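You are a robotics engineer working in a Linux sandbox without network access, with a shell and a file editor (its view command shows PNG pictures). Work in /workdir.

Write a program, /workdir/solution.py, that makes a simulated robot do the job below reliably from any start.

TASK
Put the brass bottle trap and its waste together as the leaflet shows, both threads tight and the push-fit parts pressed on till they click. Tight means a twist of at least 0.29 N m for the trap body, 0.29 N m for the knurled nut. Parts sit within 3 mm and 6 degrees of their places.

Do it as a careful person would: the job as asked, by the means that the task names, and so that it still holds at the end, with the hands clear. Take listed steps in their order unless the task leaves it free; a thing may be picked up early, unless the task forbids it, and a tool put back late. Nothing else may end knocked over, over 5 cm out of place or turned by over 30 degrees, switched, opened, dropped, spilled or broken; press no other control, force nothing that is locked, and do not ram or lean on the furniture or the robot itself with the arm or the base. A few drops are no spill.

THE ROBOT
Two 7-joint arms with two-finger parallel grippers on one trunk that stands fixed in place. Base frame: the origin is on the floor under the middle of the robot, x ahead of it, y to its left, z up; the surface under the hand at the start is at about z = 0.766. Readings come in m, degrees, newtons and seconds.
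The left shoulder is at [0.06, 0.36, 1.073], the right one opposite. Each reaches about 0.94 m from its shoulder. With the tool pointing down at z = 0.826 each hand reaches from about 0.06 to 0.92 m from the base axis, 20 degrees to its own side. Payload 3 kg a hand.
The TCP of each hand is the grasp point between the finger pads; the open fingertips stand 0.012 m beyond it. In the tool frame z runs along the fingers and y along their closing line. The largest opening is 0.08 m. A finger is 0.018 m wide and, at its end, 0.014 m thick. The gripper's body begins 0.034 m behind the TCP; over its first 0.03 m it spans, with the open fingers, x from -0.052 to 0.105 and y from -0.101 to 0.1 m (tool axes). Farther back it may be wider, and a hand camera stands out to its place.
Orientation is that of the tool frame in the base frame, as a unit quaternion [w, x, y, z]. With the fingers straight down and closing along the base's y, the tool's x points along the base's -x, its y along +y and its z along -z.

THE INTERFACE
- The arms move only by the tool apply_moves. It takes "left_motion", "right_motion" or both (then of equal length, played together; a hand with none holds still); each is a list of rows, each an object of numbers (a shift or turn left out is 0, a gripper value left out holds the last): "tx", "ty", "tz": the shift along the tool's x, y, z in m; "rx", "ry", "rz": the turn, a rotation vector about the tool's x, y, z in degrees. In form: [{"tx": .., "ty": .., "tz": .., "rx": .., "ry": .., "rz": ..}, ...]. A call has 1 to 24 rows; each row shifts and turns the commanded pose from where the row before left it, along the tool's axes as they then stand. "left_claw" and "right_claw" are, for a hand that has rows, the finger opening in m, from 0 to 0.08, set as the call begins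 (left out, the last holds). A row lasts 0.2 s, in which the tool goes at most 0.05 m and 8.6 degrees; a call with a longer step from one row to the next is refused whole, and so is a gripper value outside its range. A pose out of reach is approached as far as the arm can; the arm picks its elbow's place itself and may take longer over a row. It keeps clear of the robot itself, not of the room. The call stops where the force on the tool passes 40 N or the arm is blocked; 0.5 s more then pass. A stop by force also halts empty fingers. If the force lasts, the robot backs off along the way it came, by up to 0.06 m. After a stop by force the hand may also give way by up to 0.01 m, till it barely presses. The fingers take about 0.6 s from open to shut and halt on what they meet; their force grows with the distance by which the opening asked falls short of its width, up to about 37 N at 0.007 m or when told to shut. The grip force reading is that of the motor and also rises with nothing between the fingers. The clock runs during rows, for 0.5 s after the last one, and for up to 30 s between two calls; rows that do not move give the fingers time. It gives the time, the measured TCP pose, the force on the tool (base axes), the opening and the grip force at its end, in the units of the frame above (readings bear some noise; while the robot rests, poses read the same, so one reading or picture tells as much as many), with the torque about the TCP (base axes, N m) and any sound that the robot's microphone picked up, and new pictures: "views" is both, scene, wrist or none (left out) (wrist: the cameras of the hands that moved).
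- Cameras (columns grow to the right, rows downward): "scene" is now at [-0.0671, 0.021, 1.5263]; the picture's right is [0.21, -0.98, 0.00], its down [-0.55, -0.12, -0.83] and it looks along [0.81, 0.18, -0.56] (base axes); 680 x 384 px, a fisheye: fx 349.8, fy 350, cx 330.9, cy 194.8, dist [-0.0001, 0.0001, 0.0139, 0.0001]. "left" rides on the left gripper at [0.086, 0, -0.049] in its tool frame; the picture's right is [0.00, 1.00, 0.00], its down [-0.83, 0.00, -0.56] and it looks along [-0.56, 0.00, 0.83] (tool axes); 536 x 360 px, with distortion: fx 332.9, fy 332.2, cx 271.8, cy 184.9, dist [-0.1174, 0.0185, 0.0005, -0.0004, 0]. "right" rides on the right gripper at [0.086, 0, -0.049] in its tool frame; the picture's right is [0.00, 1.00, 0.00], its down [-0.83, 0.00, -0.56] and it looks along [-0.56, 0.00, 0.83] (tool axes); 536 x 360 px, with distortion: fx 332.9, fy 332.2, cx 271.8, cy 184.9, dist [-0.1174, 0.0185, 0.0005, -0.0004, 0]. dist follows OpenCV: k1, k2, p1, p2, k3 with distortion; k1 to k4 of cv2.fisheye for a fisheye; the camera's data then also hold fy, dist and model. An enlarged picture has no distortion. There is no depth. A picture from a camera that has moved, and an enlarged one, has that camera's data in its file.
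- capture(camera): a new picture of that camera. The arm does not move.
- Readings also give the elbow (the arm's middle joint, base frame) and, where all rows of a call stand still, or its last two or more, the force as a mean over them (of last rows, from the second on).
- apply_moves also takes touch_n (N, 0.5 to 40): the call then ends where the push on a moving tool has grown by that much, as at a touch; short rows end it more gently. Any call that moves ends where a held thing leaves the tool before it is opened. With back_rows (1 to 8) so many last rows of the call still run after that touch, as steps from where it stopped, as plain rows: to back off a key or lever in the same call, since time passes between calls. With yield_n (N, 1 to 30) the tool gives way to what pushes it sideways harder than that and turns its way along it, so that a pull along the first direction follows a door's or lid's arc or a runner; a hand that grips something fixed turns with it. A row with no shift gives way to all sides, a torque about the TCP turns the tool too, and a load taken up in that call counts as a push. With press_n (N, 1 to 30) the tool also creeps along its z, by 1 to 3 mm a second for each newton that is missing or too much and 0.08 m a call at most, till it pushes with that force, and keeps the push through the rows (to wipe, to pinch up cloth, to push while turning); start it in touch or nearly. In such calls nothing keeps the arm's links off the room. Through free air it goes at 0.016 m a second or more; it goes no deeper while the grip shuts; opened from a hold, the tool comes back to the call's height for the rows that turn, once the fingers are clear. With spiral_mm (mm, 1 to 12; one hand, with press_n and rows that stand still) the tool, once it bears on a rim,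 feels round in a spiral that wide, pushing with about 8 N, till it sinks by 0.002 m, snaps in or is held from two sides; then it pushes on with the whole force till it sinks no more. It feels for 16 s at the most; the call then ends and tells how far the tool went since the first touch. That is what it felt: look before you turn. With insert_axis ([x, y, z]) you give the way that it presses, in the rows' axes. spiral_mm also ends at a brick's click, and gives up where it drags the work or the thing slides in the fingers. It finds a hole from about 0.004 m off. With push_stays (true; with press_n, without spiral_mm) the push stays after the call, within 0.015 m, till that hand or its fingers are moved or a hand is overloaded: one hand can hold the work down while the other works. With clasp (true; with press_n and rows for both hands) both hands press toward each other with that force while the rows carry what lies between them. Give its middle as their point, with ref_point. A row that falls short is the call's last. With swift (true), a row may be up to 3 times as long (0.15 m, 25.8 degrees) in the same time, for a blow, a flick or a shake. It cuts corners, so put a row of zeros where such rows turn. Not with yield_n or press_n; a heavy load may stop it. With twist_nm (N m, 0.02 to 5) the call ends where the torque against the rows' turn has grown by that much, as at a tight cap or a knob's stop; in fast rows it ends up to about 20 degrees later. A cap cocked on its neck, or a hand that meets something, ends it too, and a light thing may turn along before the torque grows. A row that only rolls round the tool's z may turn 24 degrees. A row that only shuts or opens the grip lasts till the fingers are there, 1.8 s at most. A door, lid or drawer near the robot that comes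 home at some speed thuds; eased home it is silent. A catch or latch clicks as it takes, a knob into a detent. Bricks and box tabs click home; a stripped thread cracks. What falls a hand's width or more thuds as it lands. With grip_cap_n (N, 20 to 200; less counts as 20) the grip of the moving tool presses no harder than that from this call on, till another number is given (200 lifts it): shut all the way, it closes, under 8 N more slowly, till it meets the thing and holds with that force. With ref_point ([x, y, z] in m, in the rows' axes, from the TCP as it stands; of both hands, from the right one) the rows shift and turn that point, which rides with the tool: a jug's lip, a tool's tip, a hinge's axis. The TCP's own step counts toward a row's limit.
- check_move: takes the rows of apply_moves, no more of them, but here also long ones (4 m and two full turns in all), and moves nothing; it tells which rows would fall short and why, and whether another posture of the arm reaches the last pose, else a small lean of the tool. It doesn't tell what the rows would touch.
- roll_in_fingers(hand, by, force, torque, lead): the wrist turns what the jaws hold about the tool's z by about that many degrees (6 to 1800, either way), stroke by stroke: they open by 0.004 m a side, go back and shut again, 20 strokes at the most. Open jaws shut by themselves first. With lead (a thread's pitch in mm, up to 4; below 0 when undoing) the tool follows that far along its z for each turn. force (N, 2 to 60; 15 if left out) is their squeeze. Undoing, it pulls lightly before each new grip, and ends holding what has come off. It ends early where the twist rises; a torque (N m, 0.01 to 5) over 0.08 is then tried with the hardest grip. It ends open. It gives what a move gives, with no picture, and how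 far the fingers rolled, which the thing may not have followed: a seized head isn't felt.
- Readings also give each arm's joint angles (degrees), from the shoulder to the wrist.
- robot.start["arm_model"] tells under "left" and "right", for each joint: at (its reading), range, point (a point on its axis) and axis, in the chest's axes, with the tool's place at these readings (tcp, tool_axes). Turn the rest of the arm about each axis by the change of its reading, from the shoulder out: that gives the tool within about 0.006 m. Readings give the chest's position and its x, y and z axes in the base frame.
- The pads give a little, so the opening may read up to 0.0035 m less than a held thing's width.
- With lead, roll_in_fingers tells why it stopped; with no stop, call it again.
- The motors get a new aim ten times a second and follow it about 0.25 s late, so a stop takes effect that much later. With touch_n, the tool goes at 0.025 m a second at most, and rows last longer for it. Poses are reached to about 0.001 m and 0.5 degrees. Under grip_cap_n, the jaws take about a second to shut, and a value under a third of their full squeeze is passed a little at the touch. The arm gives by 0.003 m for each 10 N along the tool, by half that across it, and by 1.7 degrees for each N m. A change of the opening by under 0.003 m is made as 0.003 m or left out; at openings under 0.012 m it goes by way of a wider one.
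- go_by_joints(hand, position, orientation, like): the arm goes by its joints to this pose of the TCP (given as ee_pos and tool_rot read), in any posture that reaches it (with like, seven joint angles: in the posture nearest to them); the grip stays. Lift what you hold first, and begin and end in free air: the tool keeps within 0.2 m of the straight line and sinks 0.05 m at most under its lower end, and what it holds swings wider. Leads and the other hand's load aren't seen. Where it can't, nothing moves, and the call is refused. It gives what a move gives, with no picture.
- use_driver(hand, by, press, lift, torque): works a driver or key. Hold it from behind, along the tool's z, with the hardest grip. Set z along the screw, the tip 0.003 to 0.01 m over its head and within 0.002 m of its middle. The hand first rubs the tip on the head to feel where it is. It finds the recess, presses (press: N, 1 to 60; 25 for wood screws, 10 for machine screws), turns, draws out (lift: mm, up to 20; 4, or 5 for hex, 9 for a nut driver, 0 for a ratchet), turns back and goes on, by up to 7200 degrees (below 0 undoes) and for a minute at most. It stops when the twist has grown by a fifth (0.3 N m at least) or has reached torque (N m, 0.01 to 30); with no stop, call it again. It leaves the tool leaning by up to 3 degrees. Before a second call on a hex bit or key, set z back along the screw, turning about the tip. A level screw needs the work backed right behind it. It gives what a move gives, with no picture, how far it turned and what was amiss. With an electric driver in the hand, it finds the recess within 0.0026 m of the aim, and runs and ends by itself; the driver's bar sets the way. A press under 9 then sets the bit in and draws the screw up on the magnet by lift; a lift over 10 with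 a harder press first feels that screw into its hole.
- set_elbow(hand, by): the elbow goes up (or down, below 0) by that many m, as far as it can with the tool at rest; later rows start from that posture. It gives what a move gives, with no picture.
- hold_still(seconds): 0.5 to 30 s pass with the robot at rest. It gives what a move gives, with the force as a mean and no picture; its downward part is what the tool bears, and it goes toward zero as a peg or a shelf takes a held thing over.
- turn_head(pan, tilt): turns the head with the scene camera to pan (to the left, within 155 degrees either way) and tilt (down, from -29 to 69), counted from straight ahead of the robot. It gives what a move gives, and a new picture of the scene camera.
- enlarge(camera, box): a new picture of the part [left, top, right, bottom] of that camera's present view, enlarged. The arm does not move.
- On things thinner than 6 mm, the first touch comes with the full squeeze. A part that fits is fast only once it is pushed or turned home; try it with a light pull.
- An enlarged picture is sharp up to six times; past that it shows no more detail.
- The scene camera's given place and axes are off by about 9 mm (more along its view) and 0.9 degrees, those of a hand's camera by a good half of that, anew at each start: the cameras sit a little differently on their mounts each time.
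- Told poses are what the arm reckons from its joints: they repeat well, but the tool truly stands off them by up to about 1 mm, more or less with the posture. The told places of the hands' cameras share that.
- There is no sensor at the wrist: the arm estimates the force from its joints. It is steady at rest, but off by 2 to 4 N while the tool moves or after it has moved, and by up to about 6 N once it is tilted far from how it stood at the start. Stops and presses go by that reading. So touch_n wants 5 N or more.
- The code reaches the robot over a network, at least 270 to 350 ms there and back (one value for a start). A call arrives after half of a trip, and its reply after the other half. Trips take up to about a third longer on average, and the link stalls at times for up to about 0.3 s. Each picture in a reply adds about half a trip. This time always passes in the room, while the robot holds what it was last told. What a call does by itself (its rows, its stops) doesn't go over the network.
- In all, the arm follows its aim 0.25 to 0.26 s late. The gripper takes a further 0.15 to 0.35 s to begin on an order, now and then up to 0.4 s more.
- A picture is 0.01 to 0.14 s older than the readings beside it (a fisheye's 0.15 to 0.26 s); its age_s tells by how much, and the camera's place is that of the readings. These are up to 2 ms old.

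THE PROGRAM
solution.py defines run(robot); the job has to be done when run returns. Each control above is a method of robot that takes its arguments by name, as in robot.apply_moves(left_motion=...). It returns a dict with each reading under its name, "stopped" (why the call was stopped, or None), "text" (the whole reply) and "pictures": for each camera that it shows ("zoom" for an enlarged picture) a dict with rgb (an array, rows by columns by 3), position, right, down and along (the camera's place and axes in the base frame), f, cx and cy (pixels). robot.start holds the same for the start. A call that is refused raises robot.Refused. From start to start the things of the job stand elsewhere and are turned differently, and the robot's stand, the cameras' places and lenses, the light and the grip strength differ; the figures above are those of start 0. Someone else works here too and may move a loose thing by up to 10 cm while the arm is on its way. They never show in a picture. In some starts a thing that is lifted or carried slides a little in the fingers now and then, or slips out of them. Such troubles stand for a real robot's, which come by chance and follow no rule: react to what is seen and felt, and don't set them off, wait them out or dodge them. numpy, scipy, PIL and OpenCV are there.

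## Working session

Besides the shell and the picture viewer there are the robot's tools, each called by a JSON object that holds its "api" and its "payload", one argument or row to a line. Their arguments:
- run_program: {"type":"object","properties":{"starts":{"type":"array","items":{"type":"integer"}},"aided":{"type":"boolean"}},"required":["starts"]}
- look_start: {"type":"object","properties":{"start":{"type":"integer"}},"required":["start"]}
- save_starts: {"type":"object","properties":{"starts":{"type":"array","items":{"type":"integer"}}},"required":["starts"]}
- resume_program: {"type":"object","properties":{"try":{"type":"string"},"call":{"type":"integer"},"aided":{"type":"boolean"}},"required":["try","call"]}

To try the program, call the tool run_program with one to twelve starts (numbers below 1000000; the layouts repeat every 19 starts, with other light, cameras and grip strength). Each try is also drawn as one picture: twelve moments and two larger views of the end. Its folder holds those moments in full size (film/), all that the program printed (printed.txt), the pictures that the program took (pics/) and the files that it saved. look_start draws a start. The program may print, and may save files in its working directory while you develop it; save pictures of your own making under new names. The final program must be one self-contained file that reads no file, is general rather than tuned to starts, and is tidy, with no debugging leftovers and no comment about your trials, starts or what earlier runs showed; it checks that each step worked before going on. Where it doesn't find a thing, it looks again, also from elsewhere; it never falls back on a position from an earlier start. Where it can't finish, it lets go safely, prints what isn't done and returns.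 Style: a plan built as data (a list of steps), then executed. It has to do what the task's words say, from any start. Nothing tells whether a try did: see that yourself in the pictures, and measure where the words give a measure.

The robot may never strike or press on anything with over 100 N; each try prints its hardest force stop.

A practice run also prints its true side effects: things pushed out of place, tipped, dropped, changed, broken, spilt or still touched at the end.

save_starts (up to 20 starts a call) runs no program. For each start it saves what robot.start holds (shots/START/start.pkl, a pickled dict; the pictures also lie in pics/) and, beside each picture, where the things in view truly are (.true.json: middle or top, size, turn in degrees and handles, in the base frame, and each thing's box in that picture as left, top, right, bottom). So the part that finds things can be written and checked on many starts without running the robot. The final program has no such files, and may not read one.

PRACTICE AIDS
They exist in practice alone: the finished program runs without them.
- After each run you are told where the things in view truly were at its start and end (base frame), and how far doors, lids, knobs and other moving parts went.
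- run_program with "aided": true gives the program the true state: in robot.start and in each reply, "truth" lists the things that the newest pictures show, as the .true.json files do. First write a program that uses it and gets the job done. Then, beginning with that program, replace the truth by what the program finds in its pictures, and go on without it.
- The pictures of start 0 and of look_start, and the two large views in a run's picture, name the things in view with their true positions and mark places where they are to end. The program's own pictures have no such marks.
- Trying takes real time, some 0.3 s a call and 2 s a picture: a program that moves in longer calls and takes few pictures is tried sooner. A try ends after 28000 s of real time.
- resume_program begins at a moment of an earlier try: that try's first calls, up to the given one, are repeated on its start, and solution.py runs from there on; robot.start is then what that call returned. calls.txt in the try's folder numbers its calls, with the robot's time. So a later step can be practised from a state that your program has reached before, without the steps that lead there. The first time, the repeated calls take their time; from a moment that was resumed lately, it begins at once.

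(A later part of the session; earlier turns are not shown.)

```bash
cd /workdir; cat src/e_hand.py src/f_job.py
```

```text
# ---------------------------------------------------------------- cameras and hands

ROW = "tx", "ty", "tz", "rx", "ry", "rz"
STAGE = 50, 60, 45, 60, 35, 50, 150  # the most that each joint turns in one call


class Camera:
    def __init__(self, robot, name):
        self.robot, self.name = robot, name
        self.lens = robot.start["pictures"][name]
        image = self.lens["rgb"] + 3.0
        self.grey = np.percentile(image[..., 2] / image[..., 0], 70)
        self.correction = np.eye(4)

    def look(self, pose, points):
        """An enlarged picture of the points, from the camera at a pose."""
        local = apply(inverse(pose), points)
        across = np.hypot(local[:, :1], local[:, 1:2]) + 1e-9
        reach = np.minimum(np.arctan2(across, local[:, 2:]), 1.2)
        if self.lens["model"] != "fisheye":
            reach = reach + reach ** 3 / 4
        pixels = [self.lens["cx"], self.lens["cy"]] + self.lens["f"] * reach * local[:, :2] / across
        size = np.array(self.lens["rgb"].shape[1::-1])
        low = np.clip(pixels.min(axis=0), 0, size - 60)
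        high = np.clip(pixels.max(axis=0), low + 60, size)
        reply = self.robot.enlarge(camera=self.name, box=[int(edge) for edge in (*low, *high)])
        return View(reply["pictures"]["zoom"], self.correction, self.grey)


class Hand:
    """One arm with its gripper and camera. It keeps track of the pose last asked of it."""

    def __init__(self, robot, side, sounds):
        self.robot, self.side, self.sounds, self.reply = robot, side, sounds, robot.start
        chest = shift(robot.start["chest position"])
        chest[:3, :3] = np.array(robot.start["chest axes"]).T
        self.arm = Arm(robot.start["arm_model"][side], chest)
        self.camera = Camera(robot, side)
        self.mount = inverse(self.measured) @ camera_pose(self.camera.lens)
        self.rest = tool_pose([0.33, 0.41 if side == "left" else -0.41, 1.08])
        self.pose = self.measured
        self.opening = self.grasped = self.reading("gripper_width")
        self.load = None

    def reading(self, name):
        return np.array(self.reply[f"{self.side}_{name}"], float)

    @property
    def measured(self):
        pose = shift(self.reading("ee_pos"))
        pose[:3, :3] = Rotation.from_quat(np.roll(self.reading("tool_rot"), -1)).as_matrix()
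        return pose

    @property
    def yaw(self):
        return wrapped(heading_of(self.pose[:3, 1]) - 90)

    @property
    def joints(self):
        return self.reading("joint angles")

    def solids(self):
        """The fingers, and the part between them, as things that hide others."""
        held = self.load[0].solids(self.load[1]) if self.load else []
        return [(shape, self.measured @ pose) for shape, pose in fingers(self.reading("gripper_width")) + held]

    def balls(self):
        return hand_balls(self.reading("gripper_width"), self.load)

    def look(self, centres, radius):
        """An enlarged picture of one or more points and what lies within a radius of them."""
        camera = self.measured @ self.mount
        around = radius * circle(1, 0.3) @ camera[:3, :3].T
        return self.camera.look(camera, np.vstack([centre + around for centre in np.atleast_2d(centres)]))

    def note(self, reply, goal, guarded=False):
        """Take in the reply to a move. Tells whether a guard ended it; other stops are trouble."""
        self.reply, stop = reply, reply["stopped"] or ""
        self.sounds += [line for line in reply["text"].splitlines() if line.startswith("heard")]
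        way, measured = goal[:3, 3] - self.pose[:3, 3], self.measured
        if "row's line" in stop and way.any():
            goal = shift(unit(way) * (unit(way) @ (measured - goal)[:3, 3])) @ goal
        elif stop or np.linalg.norm((measured - goal)[:3, 3]) > 0.015:
            goal = measured
        self.pose = goal
        if self.load and ("left the tool" in stop or self.reading("gripper_width") < self.grasped / 3):
            self.load = None
            raise Trouble("it slipped out of the fingers")
        if stop and not guarded:
            raise Trouble(f"the {self.side} hand was stopped: {stop}")
        return bool(stop)

    def play(self, poses, **options):
        """Go through the poses, one row each. Tells whether a guard ended the move."""
        for first in range(0, len(poses), 24):
            rows, goal = [], self.pose
            for pose in poses[first:first + 24]:
                step = inverse(goal) @ pose
                way, rotation = step[:3, 3].round(4), rotation_of(step).round(1)
                rows.append(dict(zip(ROW, np.r_[way, rotation].tolist())))
                goal = goal @ shift(way) @ turn(rotation)
            reply = self.robot.apply_moves(**{f"{self.side}_motion": rows}, **options)
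            if self.note(reply, goal, "spiral_mm" in options or "touch_n" in options):
                return True
        return False

    def glide(self, goal, step=0.04, **options):
        """Go straight to a pose, in rows of at most a step."""
        way, rotation = (goal - self.pose)[:3, 3], rotation_of(goal @ inverse(self.pose))
        count = int(max(np.linalg.norm(way) / step, np.linalg.norm(rotation) / 8)) + 1
        return self.play([shift(way * share) @ turn(rotation * share, self.pose[:3, 3]) @ self.pose
                          for share in np.arange(1, count + 1) / count], **options)

    def feel(self, goal, force, step=0.002):
        """Go toward a pose till something resists with a force. Tells whether something did."""
        before = None
        while self.glide(goal, step, touch_n=force):
            if before is not None and np.linalg.norm(self.measured[:3, 3] - before) < MM:
                return True
            before = self.measured[:3, 3]
        return False

    def swing_to(self, goal, joints):
        """Go to a pose by the joints, in stages so short that the arm keeps to the way that was checked."""
        count = int((abs(joints - self.joints) / STAGE).max()) + 1
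        postures = np.linspace(self.joints, joints, count + 1)[1:]
        for pose, posture in zip([*self.arm.forward(postures)[0][:-1], goal], postures):
            rotation = np.roll(Rotation.from_matrix(pose[:3, :3]).as_quat(), 1)
            self.note(self.robot.go_by_joints(hand=self.side, position=pose[:3, 3].tolist(),
                                              orientation=rotation.tolist(), like=posture.tolist()), pose)

    def open(self, width):
        self.load = None
        if abs(width - self.opening) > MM:
            self.opening = width
            self.play([self.pose], **{f"{self.side}_claw": float(width)})

    def shut(self, force=200):
        """Shut the fingers, and give the width of what they hold."""
        self.opening = 0.0
        self.play([self.pose], grip_cap_n=force, **{f"{self.side}_claw": 0.0})
        self.grasped = float(self.reading("gripper_width"))
        return self.grasped


# ---------------------------------------------------------------- the work

GOOD_FIT = 0.48
HEAD_POSES = (0, 48), (25, 45), (-25, 45), (0, 32), (0, 62)
# Views of the bottle that tell a hand camera's error: yaw, shift toward the robot, height.
CALIBRATION_VIEWS = (0, 0.05, 0.215), (-60, 0, 0.165), (60, 0, 0.165), (0, 0, 0.12)
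YAWS = range(-180, 180, 10)
HOVER = 35  # mm over the trap at which a held part is measured
TILTS = 0, 15, -15, 30, -30, 45, -45, 60, -60, 68, -68, 78, -78, 90, -90


class Bench:
    """Getting about and finding things."""

    def __init__(self, robot):
        self.robot = robot
        self.sounds = []
        self.hands = [Hand(robot, side, self.sounds) for side in ("left", "right")]
        self.hand = self.hands[0]
        self.head = Camera(robot, "scene")
        self.head_pose = None
        self.room = None
        self.misses = []
        self.fallen = set()

    def choose(self, options, opening, snug=(), hands=None):
        """Make the hand that is best for one of the options the working one; give that option."""
        best = None
        for hand in hands or sorted(self.hands, key=lambda hand: hand is not self.hand):
            limit = best.cost - 0.4 if best else np.inf
            option = best_option(self.room, hand.arm, hand.joints, options, hand_balls(opening), snug, limit)
            if option:
                best, chosen = option, hand
        if best is None:
            raise Trouble("neither hand can get there")
        self.hand = chosen
        return best

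    def cross(self, hand, goal, joints):
        """Take a hand to a pose by a clear route, if there is one."""
        for choice in range(4):
            routes = clear_routes(self.room, hand.arm, hand.joints, hand.pose, goal, joints, hand.balls())
            if choice >= len(routes):
                break
            up, over, posture = routes[choice]
            if not np.allclose(up, hand.pose):
                hand.glide(up)
            with suppress(self.robot.Refused):
                hand.swing_to(over, posture)
                if not np.allclose(over, goal):
                    hand.glide(goal)
                return True
        return False

    def park(self, hand):
        if np.linalg.norm((hand.pose - hand.rest)[:3, 3]) < 0.01:
            return
        if self.room is None:
            hand.glide(hand.rest)
            return
        joints = hand.arm.solve(hand.rest[None], hand.arm.seeds[1:2], 40)[0][0]
        for _ in range(4):
            if self.cross(hand, hand.rest, joints):
                return
            self.edge_away(hand)
        raise Trouble(f"the {hand.side} hand finds no way back")

    def edge_away(self, hand):
        """Move a hand a little, whichever way gives it the most room."""
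        paths = np.array([[shift(way * length) @ hand.pose for length in (0.02, 0.04)]
                          for way in (-hand.pose[:3, 2], Z, X, -X, Y, -Y)])
        postures, reached = hand.arm.follow(paths, np.tile(hand.joints, (len(paths), 1)))
        gaps = self.room.gaps(hand.arm, postures, hand.balls()).min(axis=1)
        hand.glide(paths[np.where(reached, gaps, -1).argmax(), -1], touch_n=12)

    def park_both(self):
        for hand in self.hands:
            self.park(hand)

    def gets_to(self, option):
        """Take the working hand to the beginning of an option, with the other one out of the way."""
        self.park(self.hands[self.hand is self.hands[0]])
        for make_room in self.park, self.edge_away, self.edge_away:
            if self.cross(self.hand, option.path[0], option.joints):
                return True
            make_room(self.hand)
        return self.cross(self.hand, option.path[0], option.joints)

    def travel(self, option):
        if not self.gets_to(option):
            raise Trouble("there is no clear way")

    def look_down_on(self, point, height=0.08, yaw=0):
        """Take a hand over a point, so that its camera sees it."""
        options = [Option(abs(wrapped(turned - yaw)) / 90 + abs(tilt) / 30,
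                          [tool_pose(point, turned, tilt) @ shift(-Z * height)])
                   for turned in YAWS for tilt in (0, 20, -20)]
        self.travel(self.choose(options, 0.08))

    def find_kit(self):
        """Find the bottle in its stand with the head camera."""
        self.park_both()
        spots = np.mgrid[0.25:1.0:0.006, -0.7:0.7:0.006, 0:1].reshape(3, -1).T
        spots[:, 2] = COUNTER_HEIGHT - COUNTER.high[2]
        for pan, tilt in HEAD_POSES:
            self.turn_head(pan, tilt)
            view = self.head.look(self.head_pose, apply(self.head_pose, circle(1, 0.3) * 0.48 + Z))
            for score, pose in scan(view, BOTTLE, spots, view.coloured("brass"), [0])[:1]:
                if score > 0.4:
                    self.room = Room(shift(pose[:3, 3]))
                    return
        raise Trouble("the bottle is nowhere to be seen")

    def turn_head(self, pan, tilt):
        reply = self.robot.turn_head(pan=float(pan), tilt=float(tilt))
        self.head_pose = camera_pose(reply["pictures"]["scene"])

    def measure_kit(self):
        """Measure the bottle's place and each hand camera's error; the height comes from a touch."""
        for hand in self.hands[::-1]:
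            views = [self.view_bottle(hand, *where) for where in CALIBRATION_VIEWS]
            for span in (0.02, 0.004):
                self.calibrate_from(hand, views, span)
        lift = self.touch_bottle()
        self.room.kit = shift(Z * lift) @ self.room.kit
        for hand in self.hands:
            hand.camera.correction = shift(hand.mount[:3, :3].T @ Z * -lift) @ hand.camera.correction

    def view_bottle(self, hand, yaw, back, height):
        room = self.room
        inward = unit(apply(inverse(room.kit), hand.arm.points[0]) * [1, 1, 0])
        options = [Option(abs(turned) / 60 + pull / 0.04,
                          [room.kit @ tool_pose(Z * height - X * back + inward * pull, yaw + turned)])
                   for turned in (0, 20, -20) for pull in (0, 0.02, 0.04, 0.06)]
        self.travel(self.choose(options, 0.08, hands=[hand]))
        view = hand.look(BOTTLE.middle(room.kit), 0.065 + back)
        if back:
            score, room.kit = fit(view, BOTTLE, room.kit, level(back))
            if score < 0.3:
                raise Trouble("the hand camera does not see the bottle")
        return view

    def calibrate_from(self, hand, views, span):
        room, sightings, headings = self.room, [], []
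        middle = BOTTLE.middle(room.kit)
        for view in views:
            view.camera = view.told @ hand.camera.correction
            freedoms = level(span) + [slide(unit(middle - view.eye), 0.7 * span), swing(Z, 300 * span)]
            _, pose = fit(view, BOTTLE, room.kit, freedoms)
            sightings.append((view.told, apply(inverse(view.camera), BOTTLE.middle(pose))))
            headings.append(heading_of(pose[:3, 0]))
        correction, point, miss = calibrate(sightings, middle)
        if miss > span:
            raise Trouble("the views of the bottle disagree")
        hand.camera.correction = shift(hand.mount[:3, :3].T @ Z * (point - middle)[2]) @ correction
        room.kit = shift([*point[:2], room.kit[2, 3]]) @ turn(Z * np.median(headings))

    def touch_bottle(self):
        """Feel the bottle's rim with the fingertips; tell how much higher it is than thought."""
        rim = BOTTLE.shape.height + FINGERTIP
        options = [Option(abs(yaw) / 90, [self.room.kit @ tool_pose(Z * (rim + 0.02), yaw)]) for yaw in YAWS]
        self.travel(self.choose(options, 0.03))
        self.hand.open(0.03)
        above = self.hand.pose
        touched = self.hand.feel(shift(-Z * 0.045) @ above, 6)
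        height = self.hand.measured[2, 3] - 0.4 * MM
        self.hand.glide(above)
        if not touched:
            raise Trouble("the bottle's rim was not felt")
        return height - rim - self.room.kit[2, 3]

    def find_parts(self):
        self.survey(self.overview(), LOOSE_PARTS)

    def overview(self):
        """The head camera's pictures of the four quarters of the work place, set right by the bottle."""
        self.park_both()
        spots = self.room.spots()[::7]
        way = spots.mean(axis=0) - self.head_pose[:3, 3]
        self.turn_head(heading_of(way), 90 - np.degrees(np.arccos(-unit(way)[2])))
        offsets = (spots - self.room.kit[:3, 3] + [0.06, 0.025, 0])[:, :2]
        quarters = [spots[(offsets * side > -0.06).all(axis=1)] for side in itertools.product((1, -1), repeat=2)]
        views = [self.head.look(self.head_pose, np.vstack([quarter, quarter + Z * 0.1])) for quarter in quarters]
        score, pose = fit(views[0], BOTTLE, self.room.kit, level(0.05), self.room.stack(but=BOTTLE))
        for view in views if score > 0.35 else ():
            view.camera = shift((self.room.kit - pose)[:3, 3]) @ view.camera
        return views

    def survey(self, views, parts):
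        """Note where the parts are: the best fits go first, and no two share a place in a picture."""
        room, hits, spots = self.room, [], self.room.spots()
        free = {view: np.ones(view.rgb.shape[:2], np.uint8) for view in views}
        for view in views:
            view.blank(free[view], [(part.shape, room.pose_of(part)) for part in room.fitted])
            for part in parts:
                room.loose.pop(part, None)
                mask = view.coloured(part.colour) * free[view]
                for score, pose in self.scan_for(view, part, spots, mask):
                    score -= 0.15 * sum(other is part and agree(part, pose, missed, 0.02, 35)
                                        for other, missed in self.misses)
                    hits.append((view, part, score, pose))
        for view, part, score, pose in sorted(hits, key=lambda hit: -evidence(*hit)):
            skin = apply(pose, part.shape.skin(0.005))
            if score > 0.33 and part not in room.loose and view.share(free[view], skin) > 0.5:
                room.loose[part] = pose
                for other in views:
                    other.blank(free[other], part.solids(pose))

    def scan_for(self, view, part, spots, mask):
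        """Fits of a loose part as it is laid out, or as it may lie after a fall."""
        if part in self.fallen:
            return scan(view, part, spots, mask, (0, *part.rests, *part.falls))
        return scan(view, part, spots + Z * part.pedestal * MM, mask, (0, *part.rests))

    def find(self, part):
        """Look for a part with the head camera and, failing that, with the hands all round."""
        alike = [other for other in LOOSE_PARTS if other.colour == part.colour and other not in self.room.fitted]
        self.survey(self.overview(), alike)
        for x, y, yaw in (0.05, -0.08, 70), (0.05, 0.1, -70), (0, -0.26, 0), (-0.2, -0.2, 0), (-0.2, 0.15, 0):
            if part in self.room.loose:
                return
            known = dict(self.room.loose)
            spot = apply(self.room.kit, np.array([x, y, 0]))
            self.look_down_on(spot, 0.28, yaw)
            self.survey([self.hand.look(spot, 0.3)], [part])
            self.room.loose.update(known)
        if part not in self.room.loose:
            raise Trouble("it is nowhere to be seen")

    def examine(self, part):
        """Fit a loose part anew in a close picture; forget its place if it is not there."""
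        room, hand = self.room, self.hand
        guess = room.loose.pop(part)
        view = hand.look(part.middle(guess), part.shape.reach + 0.025 + 0.02 * bool(part.extras))
        blockers = hand.solids() + room.stack()

        def freed(score, pose):
            """A fit that takes no surface for granted, if that is clearly better."""
            sight = unit(part.middle(pose) - view.eye)
            rating, free = fit(view, part, pose, level(0.003) + [slide(sight, 0.014)] + leaning(pose, 8), blockers)
            sunk = max(0, -room.rise_of(part, free))
            free = pose if agree(part, pose, free, 0.0035, 4) else shift(sight * sunk / sight[2]) @ free
            return (score, pose) if sunk > 4 * MM else better((score, pose), (rating, free))

        aloft = room.rise_of(part, guess) > 0.012
        freedoms = level(0.004) + leaning(guess, 12) if aloft else lying_freely(part, guess, 0.02)
        hits = [freed(*fit(view, part, guess, freedoms, blockers))]
        if hits[0][0] < GOOD_FIT + 0.07 * (not aloft) or part.extras:
            spots = room.spots()
            spots = spots[np.linalg.norm((spots - part.middle(guess))[:, :2], axis=1) < 0.04]
            hits += [freed(*fit(view, part, pose, lying_freely(part, pose, 0.004), blockers))
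                     for _, pose in self.scan_for(view, part, spots, view.coloured(part.colour))[:3]]
        score, pose = max(hits, key=lambda hit: evidence(view, part, *hit, blockers))
        if score < GOOD_FIT or any(np.linalg.norm(other.middle(place) - part.middle(pose)) < 0.02
                                   for other, place in room.loose.items()):
            self.misses.append((part, guess))
            return None
        room.loose[part] = pose
        return pose

    def look_again_at(self, part):
        """Examine a loose part from above; forget its place if no hand gets over it."""
        pose = self.room.loose[part]
        try:
            self.look_down_on(part.middle(pose), 0.14 + part.shape.height / 2)
        except Trouble:
            self.misses.append((part, self.room.loose.pop(part)))
        else:
            self.examine(part)

    def locate_trap(self, view, part):
        """Set the trap's axis by a close picture: first by all of the trap, then by one of its parts."""
        room, pose = self.room, self.room.pose_of(part)
        others, hand = room.stack(but=part), self.hand.solids()
        trap = replace(part, extras=[(shape, inverse(pose) @ place) for shape, place in room.stack()])
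        score, seen = fit(view, trap, pose, level(0.004), hand)
        if score > 0.33 + 0.025 * np.linalg.norm((seen - pose)[:3, 3]) / MM:
            score, closer = search(view, part, seen, level(0.0006), 1.2, hand + others, rounds=8)
            seen = closer if score > 0.4 and agree(part, seen, closer, 1.3 * MM) else seen
            room.kit = shift((seen - pose)[:3, 3]) @ room.kit
```

```bash
cd /workdir; cat dev/hook.py dev/res.py dev/sm.sh
```

```text
# ================================================================ development hook
import time as _time, pickle as _pickle, traceback as _tb
np.set_printoptions(precision=2, suppress=True, linewidth=250)
_LOG = open("log.txt", "w"); _S = dict(n=0, clock=0, truth=[], pic=0, views=[], p=None)
def _log(*a): print("%4d %5.0f" % (_S["n"], _S["clock"]), *a, file=_LOG, flush=True)
_NAMES = {"bottle": "trap bottle", "flange": "waste flange", "dome": "waste dome"}
def _truth(part):
    for t in _S["truth"] or []:
        if t["name"] == _NAMES.get(part.name, part.name): return "TRUE %s yaw %s tilt %s z %s" % (t["centre"], t["yaw"], t["tilt"], t["foot_top_z"])
    return ""
def _pose(part, T):
    return "None" if T is None else "mid %s lean %.1f head %.1f foot %.1f" % ((part.middle(T) * 1e3), lean_of(T), heading_of(T[:3, 0]), T[2, 3] * 1e3)
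class _Proxy:
    def __init__(s, r): s.r = r; s.start = r.start; s.Refused = r.Refused
    def __getattr__(s, name):
        f = getattr(s.r, name)
        def call(**k):
            if _S["clock"] > _LIMIT: raise _Over()
            try: rep = f(**k)
            except s.r.Refused as e:
                _log("REFUSED", name, str(e)[:300]); raise
            _S["n"] += 1; _S["clock"] = rep.get("clock", _S["clock"])
            if rep.get("truth"): _S["truth"] = rep["truth"]
            h = k.get("hand") or ("left" if "left_motion" in k else "right" if "right_motion" in k else None)
            if h:
                extra = [l for l in rep["text"].split("\n") if not l.startswith(("left_", "right_", "clock", "chest", "head ", "left joints allow", "right joints allow", "stops so far", "stopped in"))]
                T = shift(rep[h + "_ee_pos"]); T[:3, :3] = Rotation.from_quat(np.roll(rep[h + "_tool_rot"], -1)).as_matrix()
                _log("   ", name[:5], h[0], len(k.get(h + "_motion", [])), {a.replace(h, ""): (round(b, 4) if isinstance(b, float) else b) for a, b in k.items() if not isinstance(b, list) and a != "hand"} or "",
                     T[:3, 3] * 1e3, "y%.1f l%.1f" % (wrapped(heading_of(T[:3, 1]) - 90), 180 - lean_of(T)), "F", rep[h + "_wrist_force"], "M", rep[h + "_moment"], "w%.1f" % (rep[h + "_gripper_width"] * 1e3),
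                     "q", np.round(rep[h + "_joint angles"]).astype(int), (rep["stopped"] or "")[:70], extra or "")
            return rep
        return call
_fits = []
_fit0 = fit
def fit(view, part, pose, freedoms, blockers=()):
    hit = _fit0(view, part, pose, freedoms, blockers); _fits.append((view, part, hit[0], hit[1], list(blockers))); return hit
_look0 = Camera.look
def _look(s, *a):
    v = _look0(s, *a); v.n = _S["n"]; v.cam = s.name; _S["view"] = v; return v
Camera.look = _look
def _draw(tag, view, items):
    im = cv2.resize(view.rgb, None, fx=2, fy=2, interpolation=cv2.INTER_CUBIC)
    for part, T, bl in items:
        for u in view.project(outline(view, part, T, bl, 5)[0]): cv2.circle(im, (int((2 * u[0] + .5) * 8), int((2 * u[1] + .5) * 8)), 8, (255, 0, 255), -1, cv2.LINE_AA, shift=3)
    cv2.putText(im, "%d %s" % (view.n, tag), (5, 24), 0, .8, (0, 255, 0), 2); cv2.imwrite("v%04d_%s.jpg" % (view.n, tag.split()[0]), im[..., ::-1], [1, 85])
def _keep(kind, view, **k):
    view.maps = {}; v = {a: b for a, b in view.__dict__.items()}; _pickle.dump(dict(kind=kind, view=v, truth=_S["truth"], **k), open("k%04d_%s.pkl" % (view.n, kind), "wb"))
def _state(p):
    h = p.hand
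    return dict(kit=p.room.kit.copy(), fitted={a.name: b for a, b in p.room.fitted.items()}, loose={a.name: b for a, b in p.room.loose.items()}, tool=h.measured, width=float(h.reading("gripper_width")), load=h.load and (h.load[0].name, h.load[1]))
def _wrap(cls, name, after):
    f = getattr(cls, name)
    def g(s, *a, **k):
        i = len(_fits); st = _state(s) if s.room else None
        try: r = f(s, *a, **k)
        except Trouble as e:
            _log(name, "TROUBLE", e)
            if name == "line_up": after(s, a, None, _fits[i:], st)
            raise
        after(s, a, r, _fits[i:], st); return r
    setattr(cls, name, g)
def _sc(fs, part): return " ".join("%.2f" % f[2] for f in fs if f[1] is part)
def _a_examine(s, a, r, fs, st):
    _log("EXAMINE", a[0].name, _sc(fs, a[0]), _pose(a[0], r), _truth(a[0])); _draw("examine " + a[0].name, _S["view"], [(a[0], fs[-1][3] if r is None else r, fs[-1][4])]); _keep("examine", _S["view"], part=a[0].name, state=st, result=r)
def _a_locate(s, a, r, fs, st): _log("LOCATE", a[1].name, "%.2f" % fs[-1][2], "kit", s.room.kit[:3, 3] * 1e3, "moved", (s.room.kit - st["kit"])[:2, 3] * 1e3, "fine", (s.room.pose_of(a[1]) - fs[-1][3])[:2, 3] * 1e3, _truth(a[1])); _S["loc"] = (fs[-1][1], s.room.pose_of(a[1]), fs[-1][4])
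def _a_line(s, a, r, fs, st):
    part, h = a[0].part, s.hand
    if h.load and fs:
        d = (h.measured @ h.load[1]); e = h.measured @ st["load"][1]
        _log("LINEUP", part.name, _sc(fs, part), "in-hand change", (part.middle(d) - part.middle(e)) * 1e3, "foot", (d - e)[:3, 3] * 1e3, rotation_of(d @ inverse(e)), _pose(part, d), _truth(part))
        _draw("lineup " + part.name, _S["view"], [(part, d, h.solids()[:6]), _S["loc"]]); _keep("lineup", _S["view"], part=part.name, state=st, after=_state(s))
def _a_inspect(s, a, r, fs, st):
    part = a[1].part; _log("INSPECT", part.name, _sc(fs, part), _pose(part, r), "height %.1f" % s.room.height_of(r) if r is not None else "", _truth(part))
    _draw("inspect " + part.name, _S["view"], [(part, fs[-1][3] if r is None else r, fs[-1][4]), _S["loc"]]); _keep("inspect", _S["view"], part=part.name, state=st, after=_state(s), result=r)
def _a_survey(s, a, r, fs, st):
    for part in a[1]: _log("SURVEY", part.name, _pose(part, s.room.loose.get(part)))
    for v in a[0]: _draw("survey", v, [(p, T, []) for p, T in s.room.loose.items()]); _keep("survey", v, state=st)
def _a_cal(s, a, r, fs, st): _log("CAL", a[0].side, _sc(fs, BOTTLE), "kit", s.room.kit[:3, 3] * 1e3, "%.2f" % heading_of(s.room.kit[:3, 0]), a[0].camera.correction[:3, 3] * 1e3, rotation_of(a[0].camera.correction), _truth(BOTTLE))
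_wrap(Bench, "examine", _a_examine); _wrap(Bench, "locate_trap", _a_locate); _wrap(Fitter, "line_up", _a_line); _wrap(Fitter, "find_on_trap", _a_inspect); _wrap(Bench, "survey", _a_survey); _wrap(Bench, "calibrate_from", _a_cal)
_wrap(Bench, "touch_bottle", lambda s, a, r, fs, st: _log("TOUCH lift %.1f" % (r * 1e3)))
_wrap(Plumber, "let_go_and_weigh", lambda s, a, r, fs, st: _log("TWIST %.2f turned %.1f" % (r, s.turned[a[0]]), _truth(a[0])))
_wrap(Fitter, "press", lambda s, a, r, fs, st: _log("PRESSED", a[0].part.name, r))
def _trace(cls):
    f = cls.do
    def g(s, p):
        try: f(s, p)
        except Trouble: raise
        except Exception: _log(_tb.format_exc()); raise
    cls.do = g
for _c in (Prepare, PutOn, Screw): _trace(_c)
cv2.setNumThreads(1)
_attempt0 = attempt
_UNTIL = None
_RESUME = None
_LIMIT = 1700
class _Over(BaseException): pass
def _load(p):
    d = _pickle.load(open("/workdir/runs/%s/step%02d.pkl" % _RESUME, "rb")); st = d["state"]; P = {q.name: q for q in [BOTTLE] + LOOSE_PARTS}
    p.room = Room(st["kit"]); p.room.fitted = {P[a]: b for a, b in st["fitted"].items()}; p.room.loose = {P[a]: b for a, b in st["loose"].items()}
    for i, h in enumerate(p.hands):
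        h.camera.correction, h.pose, h.opening, h.reply = d["corr"][i], d["pose"][i], d["opening"][i], p.robot.r.start
        if h.side == d["side"]: p.hand = h
    p.head_pose, p.turned = d["head"], {P[a]: b for a, b in d["turned"].items()}; _S["n"] = d["n"]
def attempt(p, step):
    if _RESUME and PLAN.index(step) < _RESUME[1]: return True
    if _RESUME and PLAN.index(step) == _RESUME[1] and p.room is None: _load(p)
    if _UNTIL is not None and step is not PLAN[-1] and PLAN.index(step) >= _UNTIL: return False
    _log("=====", PLAN.index(step), step.words, "cpu %.0f" % _time.process_time(), "real %.0f" % (_time.time() - _T0))
    if p.room:
        _pickle.dump(dict(state=_state(p), corr=[h.camera.correction for h in p.hands], grey=[h.camera.grey for h in p.hands] + [p.head.grey], pose=[h.pose for h in p.hands], opening=[h.opening for h in p.hands], side=p.hand.side, head=p.head_pose, turned={a.name: b for a, b in p.turned.items()}, n=_S["n"]), open("step%02d.pkl" % PLAN.index(step), "wb"))
    try: return _attempt0(p, step)
    except Exception:
        _log(_tb.format_exc()); print(_tb.format_exc()[-600:]); return False
_run0 = run
def run(robot):
    r = _Proxy(robot)
    if _RESUME: r.start = _pickle.load(open("/workdir/runs/%s/start.pkl" % _RESUME[0], "rb"))
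    _pickle.dump(dict(r.start), open("start.pkl", "wb"))
    try: _run0(r)
    except _Over: print("DEV TIME LIMIT")
    import resource; _log("END", "cpu %.0f" % _time.process_time(), "real %.0f" % (_time.time() - _T0), "rss %d" % (resource.getrusage(0).ru_maxrss / 1024))
_T0 = _time.time()

_print0 = print
def print(*a, **k):
    if "file" not in k: _log("PRINT", *a)
    _print0(*a, **k)
# ================================================================ development: resume right after a slip
_RESUME = ("026_start212", 12)
_load1 = _load
def _load(p):
    _load1(p)
    p.hand = hand = p.hands[1]
    for h in p.hands: h.pose = h.measured
    hand.opening = 0.0
    pose = p.room.loose.pop(FLANGE)
    p.origin = FLANGE, pose, shift(pose[:3, 3]) @ shift(-hand.pose[:3, 3]) @ hand.pose, hand.joints
    p.recover()
#!/bin/bash
# sm.sh RUN [from to] : one-line summary of events per step
awk -v a=${2:-0} -v b=${3:-9999} '$1>=a && $1<=b' /workdir/runs/$1/log.txt | python3 -c "
import sys,re
for l in sys.stdin:
    n=l.split()[0] if l.strip() else ''
    if '=====' in l: m=re.search(r'(\d+) ===== (\d+) (.*) cpu (\d+)',l);print('\n[%s t%s c%s] %s:'%(n,m[1],m[4],' '.join(m[3].split()[2:4])),end=' ')
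    elif 'EXAMINE' in l: s=re.findall(r' (\d\.\d\d)',l.split('mid')[0].split('None')[0]);print('E'+max(s,default='')[1:]+('!None' if 'None' in l else ''),end=' ')
    elif 'LINEUP' in l: m=re.search(r'change \[([^\]]*)\].*\] \[([^\]]*)\] mid',l);d=max(abs(float(x)) for x in m[1].split());r=max(abs(float(x)) for x in m[2].split());s=re.findall(r' (\d\.\d\d)',l.split('in-hand')[0]);print('LU%s(%.1f,%.0fd)'%(max(s)[1:],d,r),end=' ')
    elif 'LOCATE' in l: m=re.search(r' (-?\d\.\d\d) kit.*moved \[([^\]]*)\]',l);print('L%s(%.1f)'%(m[1][1:],max(abs(float(x)) for x in m[2].split())),end=' ')
    elif 'INSPECT' in l: m=re.search(r'lean ([\d.]+).*height ([\d.]+)',l);s=re.findall(r' (\d\.\d\d)',l.split('mid')[0].split('None')[0]);print('I%s'%max(s,default='')[1:]+('(l%s,h%s)'%(m[1],m[2]) if m else '!None'),end=' ')
    elif 'TWIST' in l: m=re.search(r'TWIST (\S+) turned (\d+)',l);print('T%s@%s'%(m[1],m[2]),end=' ')
    elif 'PRESSED' in l: print('PRESS',l.split()[-1],end=' ')
    elif 'PRINT' in l: print('<<%s %s>>'%(n,l.split('PRINT')[1].strip().split(': ')[-1][:70]),end=' ')
    elif 'REFUSED' in l: print('<<%s %s>>'%(n,l.split('REFUSED')[1][:90].strip()),end=' ')
    elif 'SURVEY' in l and 'None' in l: print('nosurvey:'+l.split('SURVEY')[1].split('None')[0].strip(),end=' ')
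    elif 'Error' in l: print(l.strip(),end=' ')
    elif 'END' in l: print(l.strip())
    if re.search(r'^ *\d+ +\d+ +(apply|go_by)',l):
        if 'spiral' in l: print('SPIRAL',end=' ')
        for h in re.findall(r'heard: ([^\x27]*)',l): print('('+h+')',end=' ')
        if 'leant' in l or 'blocked' in l: print('!!%s CONTACT'%n,end=' ')
"
```

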